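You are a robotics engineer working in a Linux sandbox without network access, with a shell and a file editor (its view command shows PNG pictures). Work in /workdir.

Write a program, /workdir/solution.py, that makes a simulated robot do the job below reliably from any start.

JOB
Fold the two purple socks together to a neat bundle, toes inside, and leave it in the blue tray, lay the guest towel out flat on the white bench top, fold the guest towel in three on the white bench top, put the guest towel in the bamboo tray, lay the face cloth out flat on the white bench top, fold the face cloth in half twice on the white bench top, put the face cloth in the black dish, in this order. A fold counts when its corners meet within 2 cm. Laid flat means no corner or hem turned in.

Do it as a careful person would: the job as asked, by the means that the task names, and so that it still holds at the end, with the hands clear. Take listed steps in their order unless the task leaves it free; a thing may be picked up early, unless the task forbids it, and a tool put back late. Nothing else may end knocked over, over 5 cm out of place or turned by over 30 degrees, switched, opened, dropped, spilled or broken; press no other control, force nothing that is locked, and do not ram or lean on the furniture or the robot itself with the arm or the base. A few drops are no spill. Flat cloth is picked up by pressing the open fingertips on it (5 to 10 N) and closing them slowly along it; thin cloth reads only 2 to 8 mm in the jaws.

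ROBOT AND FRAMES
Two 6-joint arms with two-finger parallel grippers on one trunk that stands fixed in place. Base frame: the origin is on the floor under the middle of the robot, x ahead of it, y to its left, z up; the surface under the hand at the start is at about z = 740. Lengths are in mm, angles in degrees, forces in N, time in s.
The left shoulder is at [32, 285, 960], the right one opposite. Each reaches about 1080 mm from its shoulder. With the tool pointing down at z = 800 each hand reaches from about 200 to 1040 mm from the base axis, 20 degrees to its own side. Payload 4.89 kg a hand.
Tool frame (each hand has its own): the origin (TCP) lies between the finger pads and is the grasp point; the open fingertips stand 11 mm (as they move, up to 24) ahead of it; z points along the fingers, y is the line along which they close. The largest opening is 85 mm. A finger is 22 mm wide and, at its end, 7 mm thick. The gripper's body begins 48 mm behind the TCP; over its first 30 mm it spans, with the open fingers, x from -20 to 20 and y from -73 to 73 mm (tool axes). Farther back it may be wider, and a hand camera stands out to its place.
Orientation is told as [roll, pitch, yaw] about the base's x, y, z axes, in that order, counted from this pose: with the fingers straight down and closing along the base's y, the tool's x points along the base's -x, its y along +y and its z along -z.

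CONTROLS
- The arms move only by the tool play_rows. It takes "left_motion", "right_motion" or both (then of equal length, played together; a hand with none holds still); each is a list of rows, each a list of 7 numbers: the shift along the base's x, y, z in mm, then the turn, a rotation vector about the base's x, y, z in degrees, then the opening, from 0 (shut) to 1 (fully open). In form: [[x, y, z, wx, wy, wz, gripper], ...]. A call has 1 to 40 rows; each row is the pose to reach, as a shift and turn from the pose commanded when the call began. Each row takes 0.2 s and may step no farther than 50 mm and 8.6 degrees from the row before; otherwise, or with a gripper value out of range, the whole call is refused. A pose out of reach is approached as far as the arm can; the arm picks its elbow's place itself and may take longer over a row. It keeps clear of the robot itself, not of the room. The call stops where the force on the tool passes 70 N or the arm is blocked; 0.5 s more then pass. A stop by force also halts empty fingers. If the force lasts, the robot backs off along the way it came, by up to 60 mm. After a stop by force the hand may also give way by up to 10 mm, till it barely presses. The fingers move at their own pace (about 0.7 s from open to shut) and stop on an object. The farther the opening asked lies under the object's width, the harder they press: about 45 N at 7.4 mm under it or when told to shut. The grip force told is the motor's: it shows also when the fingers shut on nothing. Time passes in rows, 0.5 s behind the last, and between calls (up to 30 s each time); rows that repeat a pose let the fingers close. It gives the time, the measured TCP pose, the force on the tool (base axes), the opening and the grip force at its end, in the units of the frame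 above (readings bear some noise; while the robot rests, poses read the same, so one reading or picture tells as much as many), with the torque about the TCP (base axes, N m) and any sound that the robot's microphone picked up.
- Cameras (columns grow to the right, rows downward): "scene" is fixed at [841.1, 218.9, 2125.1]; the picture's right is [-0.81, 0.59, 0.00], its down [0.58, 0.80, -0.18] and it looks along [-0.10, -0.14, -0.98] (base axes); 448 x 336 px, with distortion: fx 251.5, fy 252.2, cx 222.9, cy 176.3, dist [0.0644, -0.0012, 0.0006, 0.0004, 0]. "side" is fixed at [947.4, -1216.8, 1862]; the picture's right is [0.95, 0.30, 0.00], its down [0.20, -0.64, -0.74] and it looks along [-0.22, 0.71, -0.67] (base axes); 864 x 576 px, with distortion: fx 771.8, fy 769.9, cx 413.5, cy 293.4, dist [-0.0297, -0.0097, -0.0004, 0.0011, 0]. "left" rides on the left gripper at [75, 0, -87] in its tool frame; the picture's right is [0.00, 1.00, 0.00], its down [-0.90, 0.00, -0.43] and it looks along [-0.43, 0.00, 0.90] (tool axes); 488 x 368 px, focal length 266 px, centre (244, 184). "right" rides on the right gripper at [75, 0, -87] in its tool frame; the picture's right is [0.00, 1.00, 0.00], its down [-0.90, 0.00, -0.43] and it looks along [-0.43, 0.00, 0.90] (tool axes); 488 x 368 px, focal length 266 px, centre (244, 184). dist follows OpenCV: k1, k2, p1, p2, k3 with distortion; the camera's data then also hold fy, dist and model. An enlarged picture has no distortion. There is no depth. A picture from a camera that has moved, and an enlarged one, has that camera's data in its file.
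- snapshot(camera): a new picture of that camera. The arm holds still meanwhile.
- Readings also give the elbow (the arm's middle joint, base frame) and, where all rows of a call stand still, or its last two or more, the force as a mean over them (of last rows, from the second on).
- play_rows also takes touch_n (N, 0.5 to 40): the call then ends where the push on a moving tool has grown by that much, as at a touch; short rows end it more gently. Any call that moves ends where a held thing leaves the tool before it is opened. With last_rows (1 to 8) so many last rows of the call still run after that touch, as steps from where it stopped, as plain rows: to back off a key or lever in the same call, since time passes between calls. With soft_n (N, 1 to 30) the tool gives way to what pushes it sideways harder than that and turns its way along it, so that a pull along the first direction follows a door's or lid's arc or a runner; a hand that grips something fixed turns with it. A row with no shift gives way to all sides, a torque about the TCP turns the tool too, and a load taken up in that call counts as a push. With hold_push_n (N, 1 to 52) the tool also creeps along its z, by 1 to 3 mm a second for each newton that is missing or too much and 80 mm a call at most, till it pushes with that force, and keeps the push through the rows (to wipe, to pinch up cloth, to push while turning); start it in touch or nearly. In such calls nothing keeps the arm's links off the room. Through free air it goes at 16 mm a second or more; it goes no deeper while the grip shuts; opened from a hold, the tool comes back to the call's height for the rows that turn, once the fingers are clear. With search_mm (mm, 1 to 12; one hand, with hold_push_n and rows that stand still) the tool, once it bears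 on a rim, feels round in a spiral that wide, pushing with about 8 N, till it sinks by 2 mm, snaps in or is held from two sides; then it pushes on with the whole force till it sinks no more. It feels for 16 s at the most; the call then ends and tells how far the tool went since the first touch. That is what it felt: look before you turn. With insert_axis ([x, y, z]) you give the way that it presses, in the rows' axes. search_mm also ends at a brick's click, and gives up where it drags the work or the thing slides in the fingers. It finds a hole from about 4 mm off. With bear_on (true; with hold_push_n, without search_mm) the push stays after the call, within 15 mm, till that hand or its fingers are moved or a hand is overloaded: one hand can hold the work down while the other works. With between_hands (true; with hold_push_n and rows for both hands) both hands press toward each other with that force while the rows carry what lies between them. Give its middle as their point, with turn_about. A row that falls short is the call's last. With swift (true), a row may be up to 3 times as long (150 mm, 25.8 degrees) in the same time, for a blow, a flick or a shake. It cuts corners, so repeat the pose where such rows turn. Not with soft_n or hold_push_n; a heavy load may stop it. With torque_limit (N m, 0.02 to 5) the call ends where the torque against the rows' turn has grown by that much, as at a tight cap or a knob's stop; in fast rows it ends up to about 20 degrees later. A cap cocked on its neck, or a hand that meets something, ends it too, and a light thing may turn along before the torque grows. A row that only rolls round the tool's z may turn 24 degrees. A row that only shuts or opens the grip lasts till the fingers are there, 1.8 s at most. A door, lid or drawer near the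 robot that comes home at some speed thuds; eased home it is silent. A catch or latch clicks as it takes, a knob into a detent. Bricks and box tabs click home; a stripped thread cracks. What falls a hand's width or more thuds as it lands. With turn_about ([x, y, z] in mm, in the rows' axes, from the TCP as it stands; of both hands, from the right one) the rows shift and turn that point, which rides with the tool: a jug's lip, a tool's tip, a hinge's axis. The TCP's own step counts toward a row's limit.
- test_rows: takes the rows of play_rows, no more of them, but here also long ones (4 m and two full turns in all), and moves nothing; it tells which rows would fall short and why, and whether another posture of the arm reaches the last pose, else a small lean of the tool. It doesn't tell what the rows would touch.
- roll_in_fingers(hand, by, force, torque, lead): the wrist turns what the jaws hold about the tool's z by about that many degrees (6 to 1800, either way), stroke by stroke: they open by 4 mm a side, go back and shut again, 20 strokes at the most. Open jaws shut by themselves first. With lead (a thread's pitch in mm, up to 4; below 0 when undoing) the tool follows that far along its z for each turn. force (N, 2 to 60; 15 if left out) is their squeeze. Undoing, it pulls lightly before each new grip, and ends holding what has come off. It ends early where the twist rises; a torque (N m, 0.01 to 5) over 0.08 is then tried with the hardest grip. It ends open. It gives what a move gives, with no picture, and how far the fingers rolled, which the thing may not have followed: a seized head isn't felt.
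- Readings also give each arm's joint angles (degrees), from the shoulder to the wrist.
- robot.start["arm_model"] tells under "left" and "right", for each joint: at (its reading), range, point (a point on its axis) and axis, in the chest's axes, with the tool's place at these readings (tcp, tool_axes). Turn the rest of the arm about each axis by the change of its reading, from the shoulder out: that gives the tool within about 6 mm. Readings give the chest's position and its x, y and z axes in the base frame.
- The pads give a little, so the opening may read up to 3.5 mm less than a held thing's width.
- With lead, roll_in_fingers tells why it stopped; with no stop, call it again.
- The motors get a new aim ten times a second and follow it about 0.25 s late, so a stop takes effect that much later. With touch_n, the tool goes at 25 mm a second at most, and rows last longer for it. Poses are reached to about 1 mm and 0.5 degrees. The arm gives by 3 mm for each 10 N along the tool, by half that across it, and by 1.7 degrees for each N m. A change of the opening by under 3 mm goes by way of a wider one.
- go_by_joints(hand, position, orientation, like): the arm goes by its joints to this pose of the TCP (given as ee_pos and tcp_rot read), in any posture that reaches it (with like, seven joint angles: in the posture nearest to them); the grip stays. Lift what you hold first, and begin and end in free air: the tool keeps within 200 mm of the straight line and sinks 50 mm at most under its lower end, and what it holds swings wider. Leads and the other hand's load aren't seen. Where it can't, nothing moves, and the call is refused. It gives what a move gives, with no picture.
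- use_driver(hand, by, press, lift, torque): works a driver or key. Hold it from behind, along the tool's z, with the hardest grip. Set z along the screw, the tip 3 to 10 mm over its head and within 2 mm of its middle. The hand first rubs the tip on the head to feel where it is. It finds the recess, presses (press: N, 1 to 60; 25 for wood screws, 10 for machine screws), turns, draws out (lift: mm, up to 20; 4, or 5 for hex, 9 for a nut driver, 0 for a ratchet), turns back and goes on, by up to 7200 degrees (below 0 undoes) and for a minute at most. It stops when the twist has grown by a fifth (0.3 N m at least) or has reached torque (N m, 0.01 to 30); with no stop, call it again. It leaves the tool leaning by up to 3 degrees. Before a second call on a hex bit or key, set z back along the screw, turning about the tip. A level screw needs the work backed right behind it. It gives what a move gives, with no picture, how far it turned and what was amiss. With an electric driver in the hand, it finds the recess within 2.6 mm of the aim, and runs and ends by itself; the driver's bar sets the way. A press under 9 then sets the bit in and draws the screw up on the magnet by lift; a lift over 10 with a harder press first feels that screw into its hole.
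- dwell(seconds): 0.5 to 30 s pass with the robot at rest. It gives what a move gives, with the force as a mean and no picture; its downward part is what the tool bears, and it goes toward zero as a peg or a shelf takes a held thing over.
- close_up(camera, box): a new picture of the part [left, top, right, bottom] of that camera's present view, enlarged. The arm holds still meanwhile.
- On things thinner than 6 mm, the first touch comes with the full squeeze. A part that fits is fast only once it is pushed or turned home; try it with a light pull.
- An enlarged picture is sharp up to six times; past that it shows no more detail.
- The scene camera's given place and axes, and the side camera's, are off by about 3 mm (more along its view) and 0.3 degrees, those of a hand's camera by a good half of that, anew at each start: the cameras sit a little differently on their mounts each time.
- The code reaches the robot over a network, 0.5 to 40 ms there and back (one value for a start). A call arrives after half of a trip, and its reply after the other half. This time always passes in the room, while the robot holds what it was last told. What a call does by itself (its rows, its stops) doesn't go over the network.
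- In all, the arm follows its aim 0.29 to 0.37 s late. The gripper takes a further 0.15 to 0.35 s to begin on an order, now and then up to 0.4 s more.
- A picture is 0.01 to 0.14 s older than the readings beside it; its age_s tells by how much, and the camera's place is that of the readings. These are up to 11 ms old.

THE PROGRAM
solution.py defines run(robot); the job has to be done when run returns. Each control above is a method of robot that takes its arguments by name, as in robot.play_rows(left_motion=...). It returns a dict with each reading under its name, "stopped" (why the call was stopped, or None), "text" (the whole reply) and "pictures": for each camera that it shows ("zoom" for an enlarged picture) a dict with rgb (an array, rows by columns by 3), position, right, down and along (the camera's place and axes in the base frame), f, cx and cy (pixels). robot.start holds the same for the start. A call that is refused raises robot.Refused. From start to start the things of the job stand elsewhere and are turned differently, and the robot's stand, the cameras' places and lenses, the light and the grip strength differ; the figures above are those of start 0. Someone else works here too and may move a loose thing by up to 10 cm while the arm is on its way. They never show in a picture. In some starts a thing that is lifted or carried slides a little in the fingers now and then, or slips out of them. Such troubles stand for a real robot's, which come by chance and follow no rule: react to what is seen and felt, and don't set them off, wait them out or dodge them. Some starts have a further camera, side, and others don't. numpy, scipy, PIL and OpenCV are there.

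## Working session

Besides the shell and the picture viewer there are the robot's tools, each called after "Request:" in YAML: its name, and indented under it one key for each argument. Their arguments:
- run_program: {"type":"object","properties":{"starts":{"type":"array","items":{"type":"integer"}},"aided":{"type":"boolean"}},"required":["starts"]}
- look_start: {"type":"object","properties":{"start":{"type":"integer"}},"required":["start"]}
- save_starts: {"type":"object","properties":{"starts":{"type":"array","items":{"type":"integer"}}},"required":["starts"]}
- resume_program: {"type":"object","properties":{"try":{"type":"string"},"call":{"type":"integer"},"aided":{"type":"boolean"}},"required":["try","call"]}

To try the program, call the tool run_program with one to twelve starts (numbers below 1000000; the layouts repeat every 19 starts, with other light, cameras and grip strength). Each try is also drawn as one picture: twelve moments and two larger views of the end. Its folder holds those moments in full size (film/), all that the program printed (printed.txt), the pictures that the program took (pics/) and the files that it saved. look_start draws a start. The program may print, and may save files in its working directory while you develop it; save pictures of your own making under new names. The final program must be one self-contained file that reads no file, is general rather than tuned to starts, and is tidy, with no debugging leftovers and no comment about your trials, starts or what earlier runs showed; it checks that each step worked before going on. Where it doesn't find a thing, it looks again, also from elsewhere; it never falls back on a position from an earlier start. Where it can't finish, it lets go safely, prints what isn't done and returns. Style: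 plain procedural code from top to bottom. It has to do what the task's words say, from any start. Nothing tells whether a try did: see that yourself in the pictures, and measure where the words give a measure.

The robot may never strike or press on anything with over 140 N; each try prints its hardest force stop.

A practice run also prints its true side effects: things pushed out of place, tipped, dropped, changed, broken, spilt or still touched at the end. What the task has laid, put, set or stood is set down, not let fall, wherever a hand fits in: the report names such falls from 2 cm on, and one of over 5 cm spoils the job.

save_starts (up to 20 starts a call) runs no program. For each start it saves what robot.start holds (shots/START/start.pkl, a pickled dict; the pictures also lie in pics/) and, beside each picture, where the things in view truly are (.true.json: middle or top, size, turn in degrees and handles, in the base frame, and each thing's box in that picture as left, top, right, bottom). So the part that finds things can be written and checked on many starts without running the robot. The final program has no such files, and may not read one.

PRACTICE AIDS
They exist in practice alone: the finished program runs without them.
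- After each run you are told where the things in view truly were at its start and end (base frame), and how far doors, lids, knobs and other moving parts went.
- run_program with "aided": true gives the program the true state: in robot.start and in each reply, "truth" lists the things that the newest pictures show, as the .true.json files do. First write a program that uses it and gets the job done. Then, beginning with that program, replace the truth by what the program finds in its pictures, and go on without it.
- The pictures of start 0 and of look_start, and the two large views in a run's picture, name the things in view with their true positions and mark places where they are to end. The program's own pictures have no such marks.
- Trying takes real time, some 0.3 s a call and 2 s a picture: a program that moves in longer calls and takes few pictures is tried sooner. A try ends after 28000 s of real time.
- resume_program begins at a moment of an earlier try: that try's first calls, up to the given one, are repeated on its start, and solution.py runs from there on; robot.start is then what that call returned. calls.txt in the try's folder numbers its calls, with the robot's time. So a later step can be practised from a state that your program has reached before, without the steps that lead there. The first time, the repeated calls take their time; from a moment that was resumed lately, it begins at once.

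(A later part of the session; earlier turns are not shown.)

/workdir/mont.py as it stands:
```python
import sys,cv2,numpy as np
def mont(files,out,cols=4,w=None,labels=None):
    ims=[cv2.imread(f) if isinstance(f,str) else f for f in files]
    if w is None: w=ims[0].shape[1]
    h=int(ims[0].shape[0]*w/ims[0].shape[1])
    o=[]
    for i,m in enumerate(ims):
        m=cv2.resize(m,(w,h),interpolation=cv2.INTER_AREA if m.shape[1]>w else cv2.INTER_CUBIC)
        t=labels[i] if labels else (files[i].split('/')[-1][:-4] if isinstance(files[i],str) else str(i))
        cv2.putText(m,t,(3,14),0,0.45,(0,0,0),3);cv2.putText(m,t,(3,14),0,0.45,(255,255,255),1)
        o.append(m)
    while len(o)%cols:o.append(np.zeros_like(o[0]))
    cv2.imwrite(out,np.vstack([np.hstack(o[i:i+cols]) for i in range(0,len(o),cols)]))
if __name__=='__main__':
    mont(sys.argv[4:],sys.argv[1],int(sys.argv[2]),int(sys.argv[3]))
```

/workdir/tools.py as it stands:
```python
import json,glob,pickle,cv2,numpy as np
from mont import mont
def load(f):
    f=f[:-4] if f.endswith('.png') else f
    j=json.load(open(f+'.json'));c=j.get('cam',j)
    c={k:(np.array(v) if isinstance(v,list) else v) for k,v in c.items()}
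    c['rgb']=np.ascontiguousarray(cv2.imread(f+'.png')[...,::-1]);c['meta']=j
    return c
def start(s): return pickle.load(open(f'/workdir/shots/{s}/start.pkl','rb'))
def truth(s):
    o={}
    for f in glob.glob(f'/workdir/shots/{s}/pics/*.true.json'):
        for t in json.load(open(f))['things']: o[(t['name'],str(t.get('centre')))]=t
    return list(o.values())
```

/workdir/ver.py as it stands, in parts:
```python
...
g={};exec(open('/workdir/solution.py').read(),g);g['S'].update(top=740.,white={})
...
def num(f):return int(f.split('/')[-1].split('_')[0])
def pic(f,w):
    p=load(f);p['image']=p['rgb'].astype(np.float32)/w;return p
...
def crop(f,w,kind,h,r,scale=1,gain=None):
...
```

View /workdir/v/018_doubt.png

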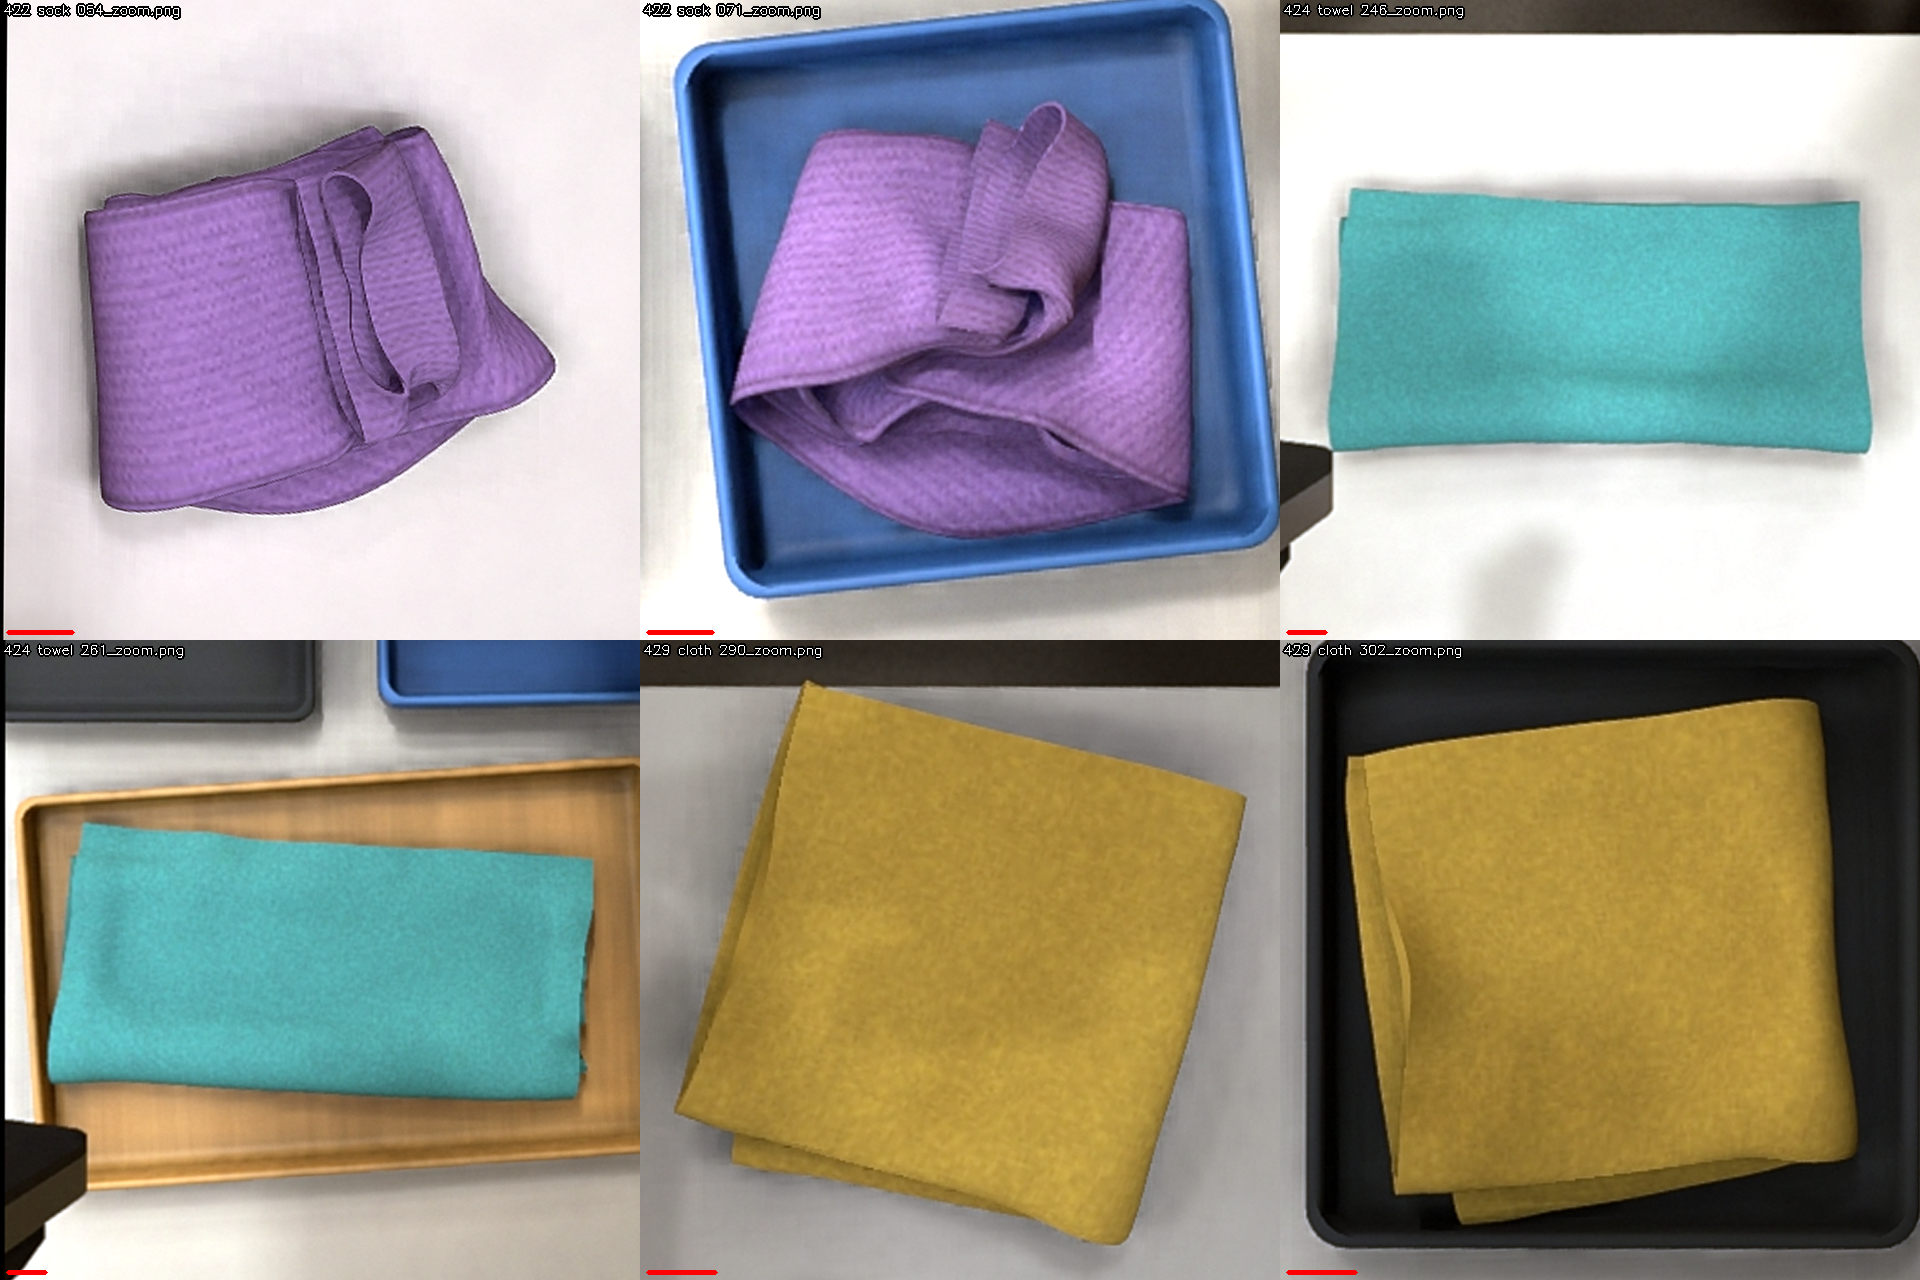

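View /workdir/v/018_towel_stages.png

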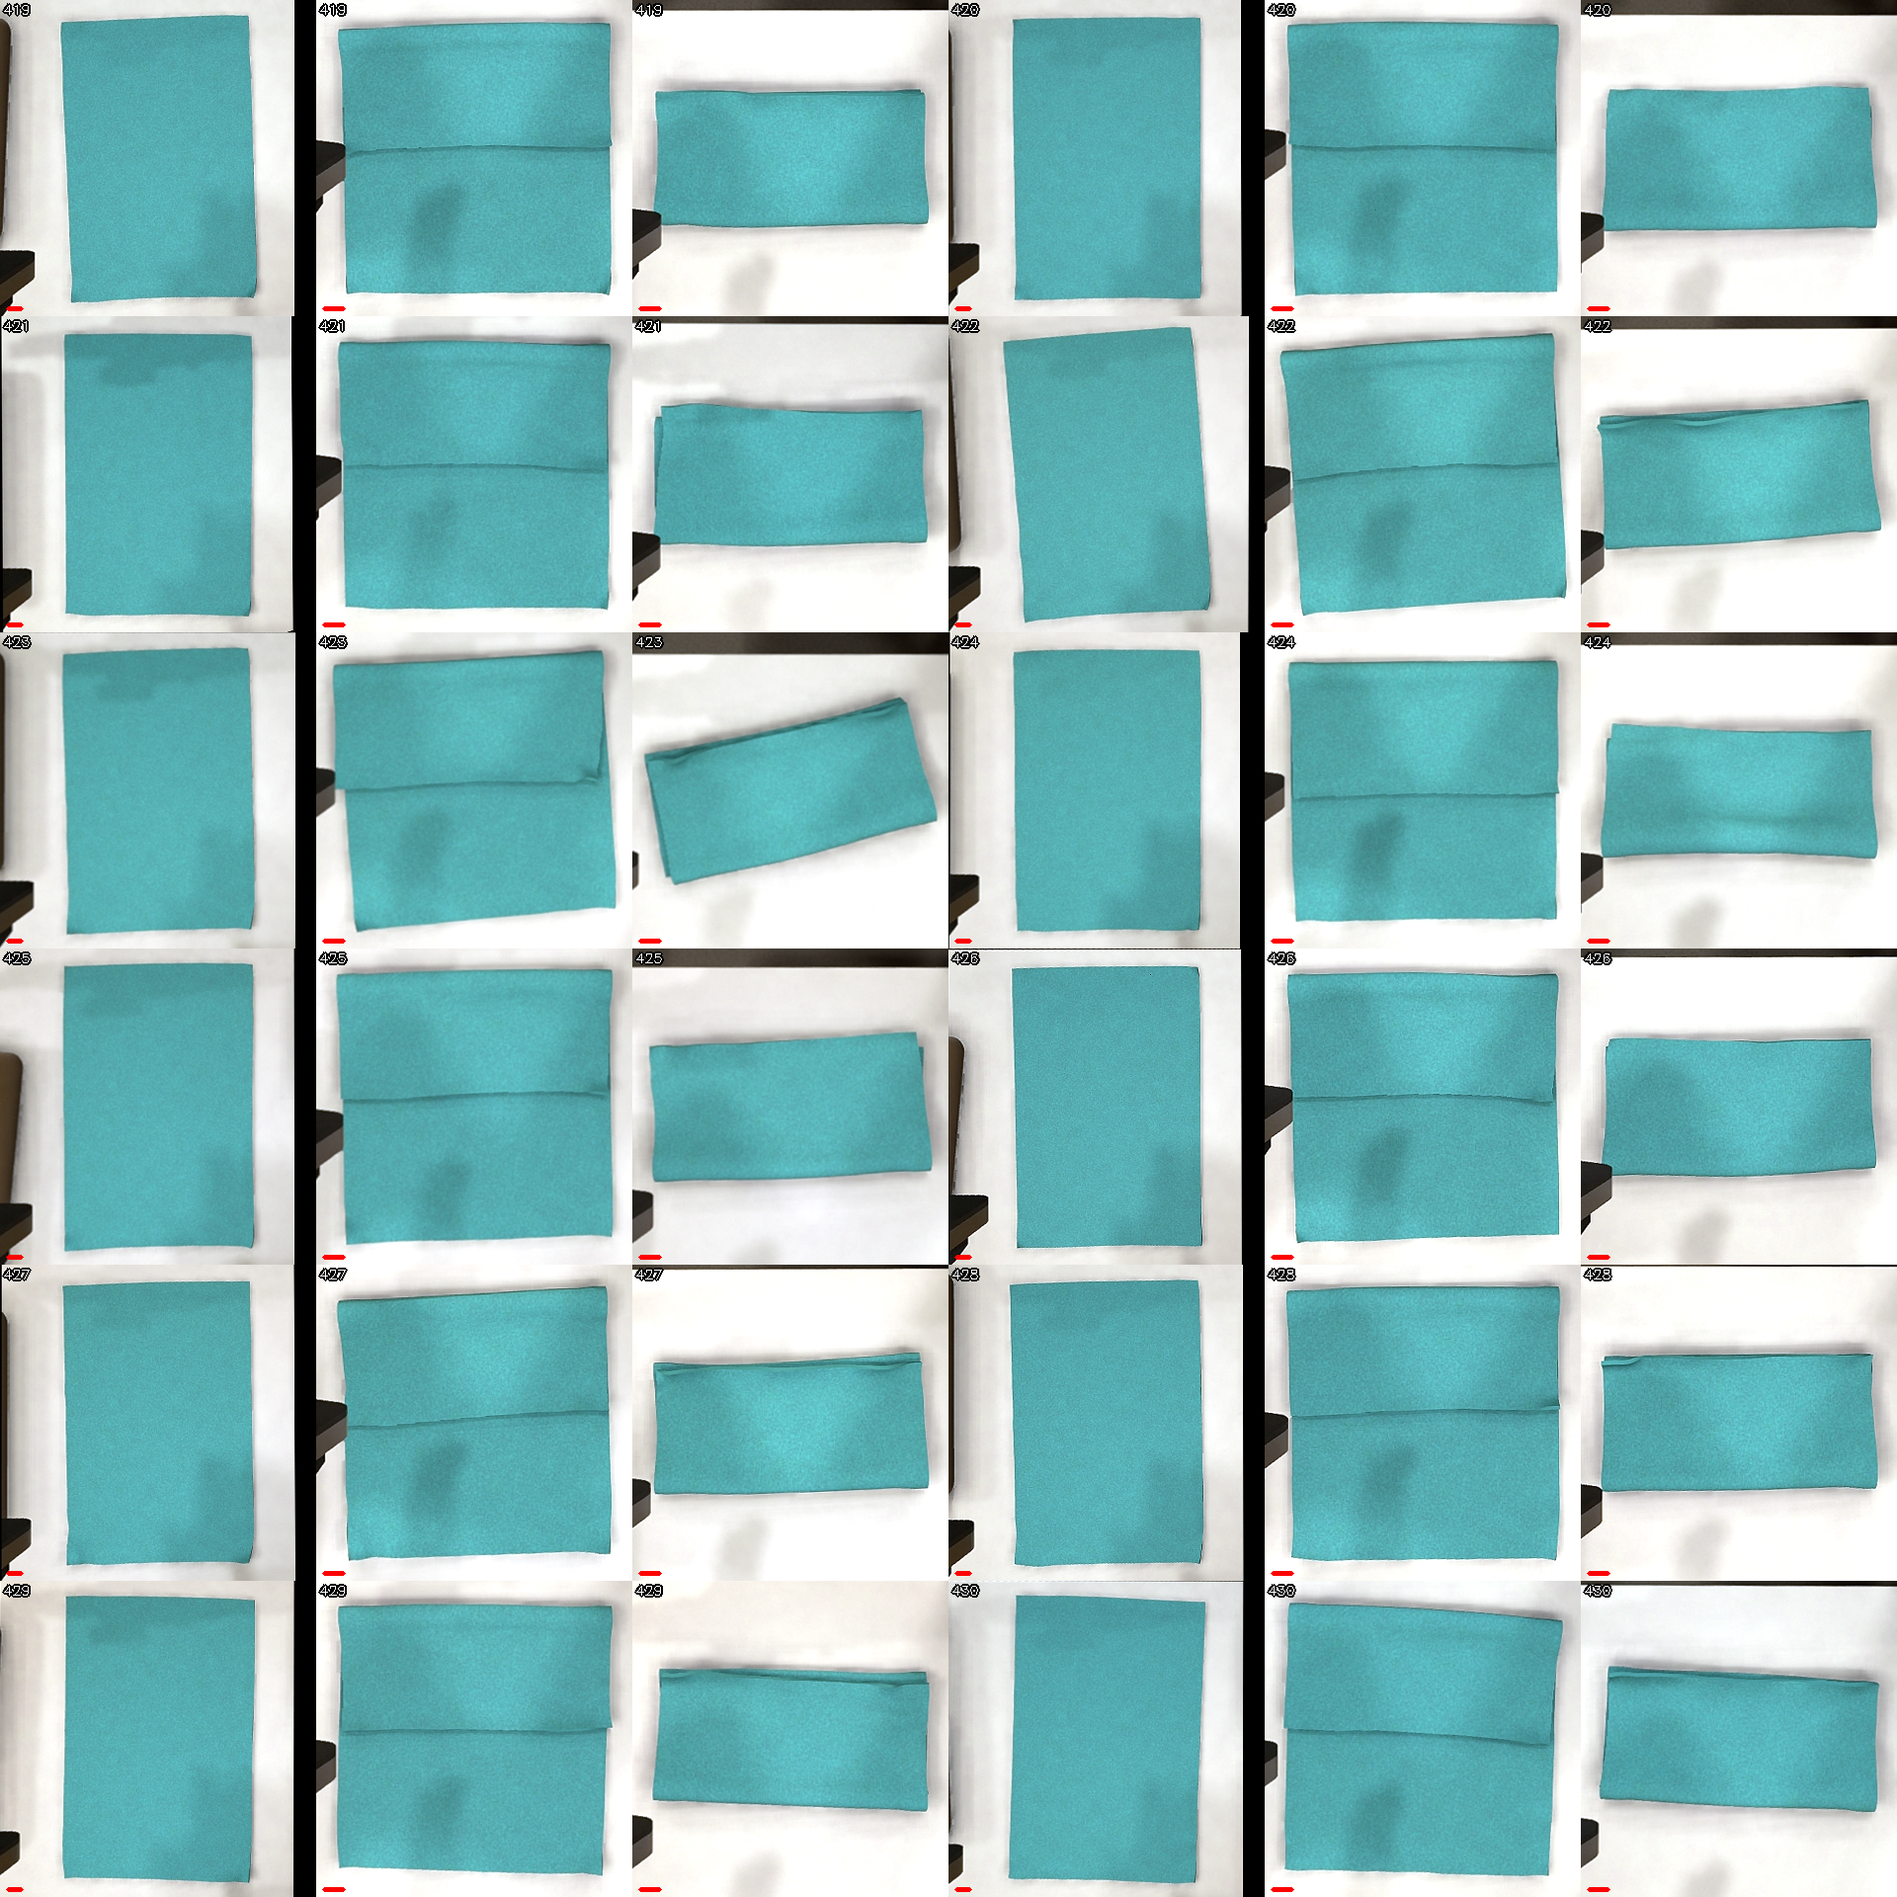

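View /workdir/v/018_cloth_stages.png

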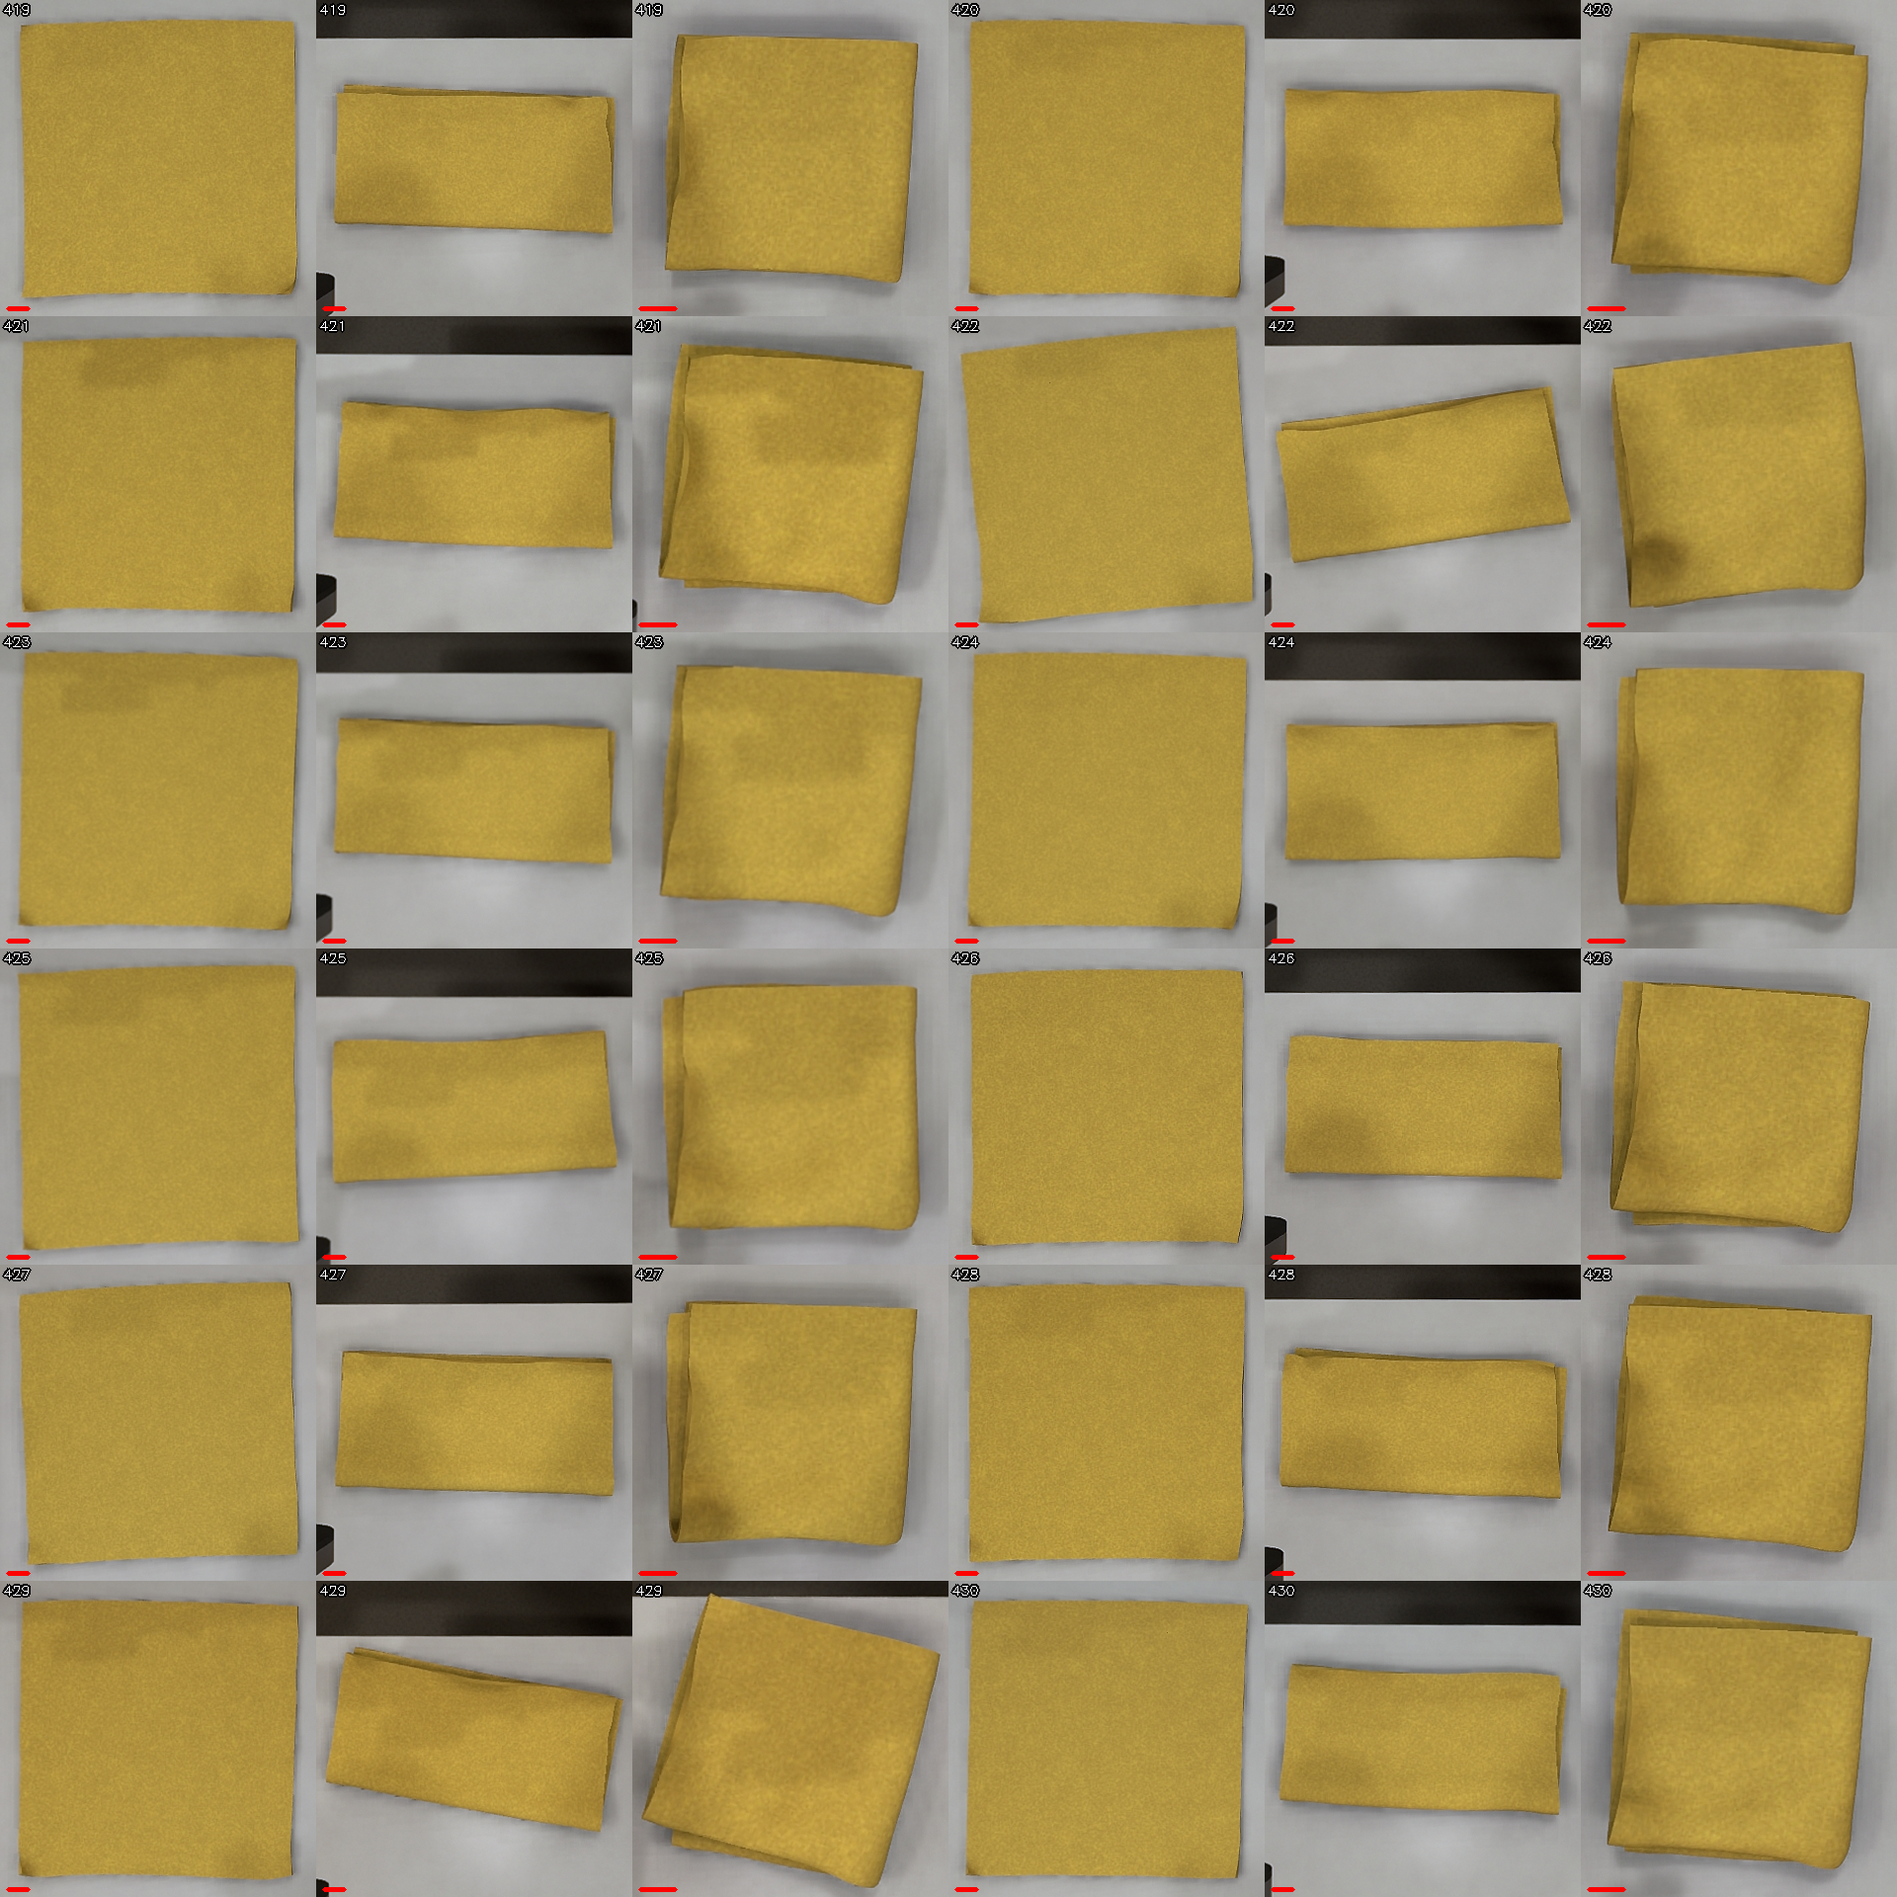

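```bash
cd /workdir && cat > ov.py <<'EOF'
from ver import *
run=sys.argv[1];R=pickle.load(open(f'/tmp/R{run}.pkl','rb'))
def ortho(p,c,r,scale,h):
    n=int(2*r*scale);xs=c[0]+(np.arange(n)-n/2)/scale;ys=c[1]+(np.arange(n)-n/2)/scale
    uv=g['project'](p,np.stack([*np.meshgrid(xs,ys,indexing='ij'),np.full((n,n),740.+h)],-1)).astype(np.float32)
    return np.ascontiguousarray(np.clip(cv2.remap(p['image'],uv[...,0],uv[...,1],cv2.INTER_CUBIC)*200,0,255).astype(np.uint8)[...,::-1])
ims=[]
for s in R:
    w,st=R[s][:2];P=[pic(f,w) for f in st['cloth'][:3]]
    M=[g['blobs'](g['colour_mask'](g['top_view'](p,h),'cloth'),1500)[0] for p,h in zip(P,(2,5,10))]
    c=g['points_of'](M[2]).mean(0);o=ortho(P[2],c,96,2.5,10)
    for m,col in zip(M[:2],((255,0,0),(0,0,255))):
        cv2.polylines(o,[np.int32(((g['outline'](m)-c)*2.5+240)[:,::-1])],True,col,1)
    ims.append(o);print(s,np.round(np.array(P[2]['position'])-[*c,740]))
mont(ims,f'v/{run}_ov.png',4,480,[str(s) for s in R])
EOF
python ov.py 018; cat src/var.py src/v5.py src/var0.py src/dev.py; ls runs/016_start300 | grep -v '^k'; for s in 300 301 302 303 304 305 306 307 308 309 310 311; do sed -n '1,/STEP/p' runs/016_start$s/log.txt | grep -E 'laid|felt' | tail -n 2 | cut -c1-150; done
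```

```text
419 [-39.   3. 366.]
420 [-52.   6. 366.]
421 [-56.  10. 364.]
422 [-69.   5. 363.]
423 [-46.   8. 366.]
424 [-39.  10. 365.]
425 [-36.   6. 364.]
426 [-37.   6. 365.]
427 [-59.   5. 366.]
428 [-55.   5. 368.]
429 [-21.   6. 368.]
430 [-39.   3. 366.]

def variant():
    global TIME_LIMIT
    TIME_LIMIT = 1500
    r = np.random.default_rng(int(S['robot'].start['pictures']['left']['rgb'].astype(np.int64).sum()))
    v = {'lax': 1, 'most': 15, 'fail': r.choice(['towel fold2', 'towel tray', 'cloth fold2', 'cloth tray', 'towel tray', 'cloth tray', '', ''])}
    S.update(v); log(v)
VARIANTS = [dict(two=1, under=14, release=40), dict(under=22, release=45, back=30), dict(under=8, release=45, back=40, share=0.45)]

def variant():
    global TIME_LIMIT
    TIME_LIMIT = 1500
    S.update({'lax': 0, 'fail': None})

def log(*a):
    def f(x):
        if isinstance(x, np.ndarray): return str(np.round(x, 1).tolist())
        if isinstance(x, (float, np.floating)): return f'{x:.1f}'
        if isinstance(x, (list, tuple)): return '[' + ', '.join(map(f, x)) + ']'
        if isinstance(x, dict): return '{' + ', '.join(f'{k}: {f(v)}' for k, v in x.items()) + '}'
        return str(x)
    with open('log.txt', 'a') as o:
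        o.write(f"{S['reply']['time_s']:.0f}s/{time.time() - S['t0']:.0f}: " + ' '.join(map(f, a)) + '\n')

def true(name):
    t = S.get('truth', [])
    return [x for x in t if x['name'] == name]

def keep_picture(tag, picture):
    import pickle
    S['n'] = S.get('n', 0) + 1
    name = f"k{S['n']:03d}_{tag}"
    cv2.imwrite(name + '.png', picture['rgb'][..., ::-1])
    import json
    json.dump({'cam': {k: np.asarray(v).tolist() for k, v in picture.items() if k != 'rgb'}, 'truth': S.get('truth'), 't': S['reply']['time_s'],
               'hands': {h: here(h).tolist() for h in HANDS}}, open(name + '.json', 'w'))
    return picture

def overview(tag, cam='side', lo=(560, -260, 740), hi=(1120, 260, 800)):
    if cam not in S:
        S[cam] = S['robot'].start.get('pictures', {}).get(cam) or S['robot'].snapshot(camera=cam)['pictures'][cam]
    c = S[cam]
    uv = project(c, [[x, y, z] for x in (lo[0], hi[0]) for y in (lo[1], hi[1]) for z in (lo[2], hi[2])])
    H, W = c['rgb'].shape[:2]
    return keep_picture(tag, S['robot'].close_up(camera=cam, box=[int(v) for v in (*np.maximum(uv.min(0), 0), *np.minimum(uv.max(0), [W, H]))])['pictures']['zoom'])

def near_view(tag, p, r=70, cam='side'):
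    return overview(tag, cam, (p[0] - r, p[1] - r, 740), (p[0] + r, p[1] + r, 740 + r))


def oblique(hand, xy, yaw, radius, tag):
    pose = vec(0, 0, 0, yaw, toward(yaw) * 27, 85)
    frame = axes(pose)
    pose[:3] = vec(xy, S['top'] + 8) - frame @ [-0.43, 0, 0.903] * (190 if radius < 60 else 230) - frame @ [75, 0, -87]
    go_alone(hand, in_reach(hand, raised(pose, 80)))
    play({hand: [in_reach(hand, pose)]})
    photo(hand, vec(xy - radius * 0.7, 735), vec(xy + radius * 0.9, 775), tag)
    play({hand: [in_reach(hand, raised(pose, 110))]})
calls.txt
film.png
log.txt
printed.txt
solution.py
77s/620: laid [[674.5, 77.0, 770.3]] [[0.0, 0.2, 0.1]]
95s/705: touch left [666.0, 55.0, 750.1] 2.7 felt 11.0 lean [0.3, -0.1]
62s/452: laid [[735.7, -39.5, 769.6]] [[0.7, -0.9, -0.5]]
79s/522: touch left [741.2, -8.2, 750.9] 2.8 felt 11.7 lean [0.0, 0.0]
74s/599: laid [[905.3, 70.4, 772.3]] [[-0.4, -0.6, -0.7]]
93s/683: touch left [901.9, 63.1, 749.4] 3.1 felt 10.3 lean [0.7, -0.3]
62s/522: laid [[655.2, 29.5, 771.5]] [[-0.5, 0.2, 0.1]]
79s/593: touch left [648.0, 15.3, 749.2] 3.7 felt 10.3 lean [0.5, -0.4]
60s/446: laid [[652.1, -45.6, 770.0]] [[0.0, 0.2, -0.8]]
77s/520: touch left [643.3, -21.9, 750.8] 1.7 felt 11.3 lean [0.4, 0.0]
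64s/446: laid [[648.9, -57.5, 769.0]] [[0.5, 0.1, 0.1]]
81s/530: touch left [634.6, -35.8, 750.2] 3.5 felt 11.3 lean [0.5, 0.1]
61s/402: laid [[734.6, 34.6, 769.1]] [[0.2, 0.3, -0.2]]
77s/471: touch left [737.5, 25.0, 747.4] 2.6 felt 8.2 lean [-0.2, -0.0]
73s/569: laid [[868.0, 65.0, 769.5]] [[0.3, 0.7, -0.3]]
91s/658: touch left [871.5, 39.0, 750.2] 2.1 felt 10.9 lean [0.1, -0.3]
80s/760: laid [[921.7, 54.2, 772.0]] [[-0.9, -0.1, -0.2]]
96s/860: touch left [936.5, 39.3, 751.6] 2.0 felt 12.2 lean [4.1, -13.4]
78s/641: laid [[715.1, 79.5, 771.7]] [[-0.2, 0.5, 0.4]]
94s/722: touch left [724.7, 62.0, 753.0] 2.8 felt 13.9 lean [-0.2, -0.1]
76s/601: laid [[875.5, 61.7, 768.8]] [[0.1, 0.9, -0.2]]
93s/677: touch left [868.5, 33.4, 749.2] 2.7 felt 10.0 lean [0.3, 0.2]
58s/428: laid [[865.5, -22.5, 770.6]] [[0.4, -0.8, 0.3]]
75s/500: touch left [859.8, 5.9, 749.5] 4.7 felt 10.9 lean [0.5, 0.1]
```

View /workdir/v/018_ov.png

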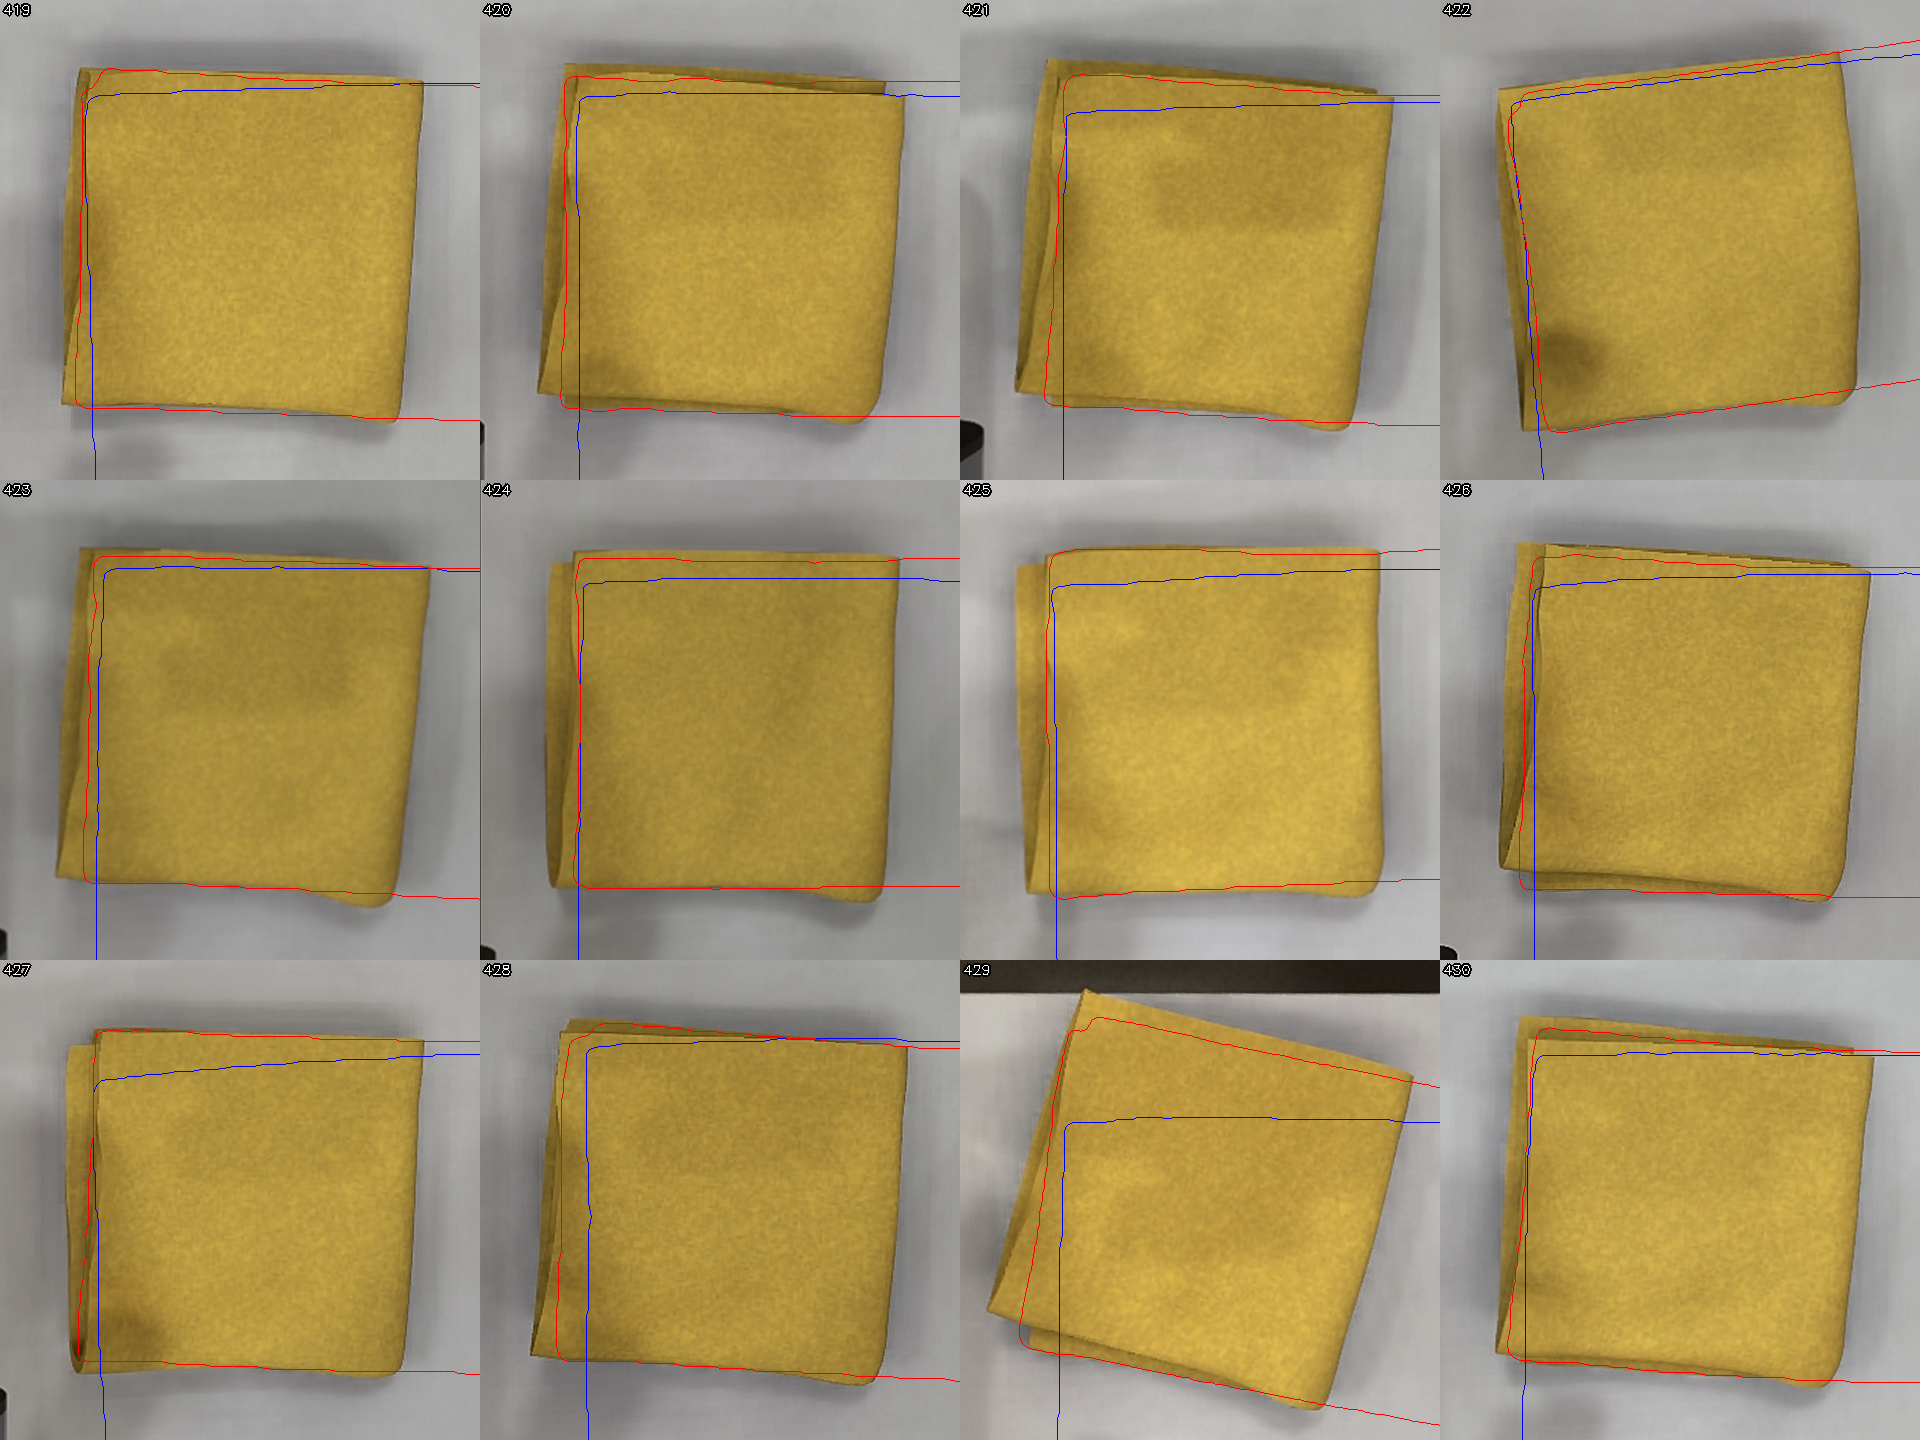

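```bash
cd /workdir && cat > rej.py <<'EOF'
from ver import *
run=sys.argv[1];R=pickle.load(open(f'/tmp/R{run}.pkl','rb'));np.set_printoptions(precision=0,suppress=True)
ims=[];L=[]
for s in R:
    w,st,Z,aim=R[s];used=st['sock']+st['towel']+st['cloth']
    over=[abs(load(f)['along'][2])>0.975 for f in Z]
    for i,f in enumerate(Z):
        if over[i] and f not in used:
            kind='towel' if num(f)<num(st['towel'][-1]) else 'cloth'
            o,v,m=crop(f,w,kind,8,165,160/165)
            print(s,num(f),kind,g['spans_of'](m).ravel(),g['stray_edges'](v,m,kind),'LAST' if not over[i+1] else '')
            if not over[i+1]:ims.append(o);L.append(f'{s} {num(f)}')
mont(ims,f'v/{run}_rej.png',5,320,L)
EOF
python rej.py 018
```

```text
422 148 towel [272. 285. 284. 277.] 0 LAST
422 201 towel [284. 275. 286. 278.] 0 
422 210 towel [145. 146. 292. 290.] 82 LAST
427 155 towel [285. 271. 282. 275.] 0 
427 164 towel [155. 143. 286. 296.] 960 LAST
427 770 towel [271. 271. 282. 275.] 0 
427 779 towel [140. 134. 284. 291.] 21 LAST
427 872 towel [273. 271. 282. 275.] 1359 LAST
427 915 towel [271. 272. 281. 274.] 0 
427 924 towel [133. 129. 283. 293.] 0 LAST
427 1166 towel [270. 267. 282. 274.] 718 LAST
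428 245 towel [273. 267. 285. 276.] 0 
428 255 towel [138. 140. 283. 290.] 51 LAST
430 168 towel [282. 270. 284. 276.] 522 LAST
430 202 towel [286. 273. 286. 276.] 0 LAST
```

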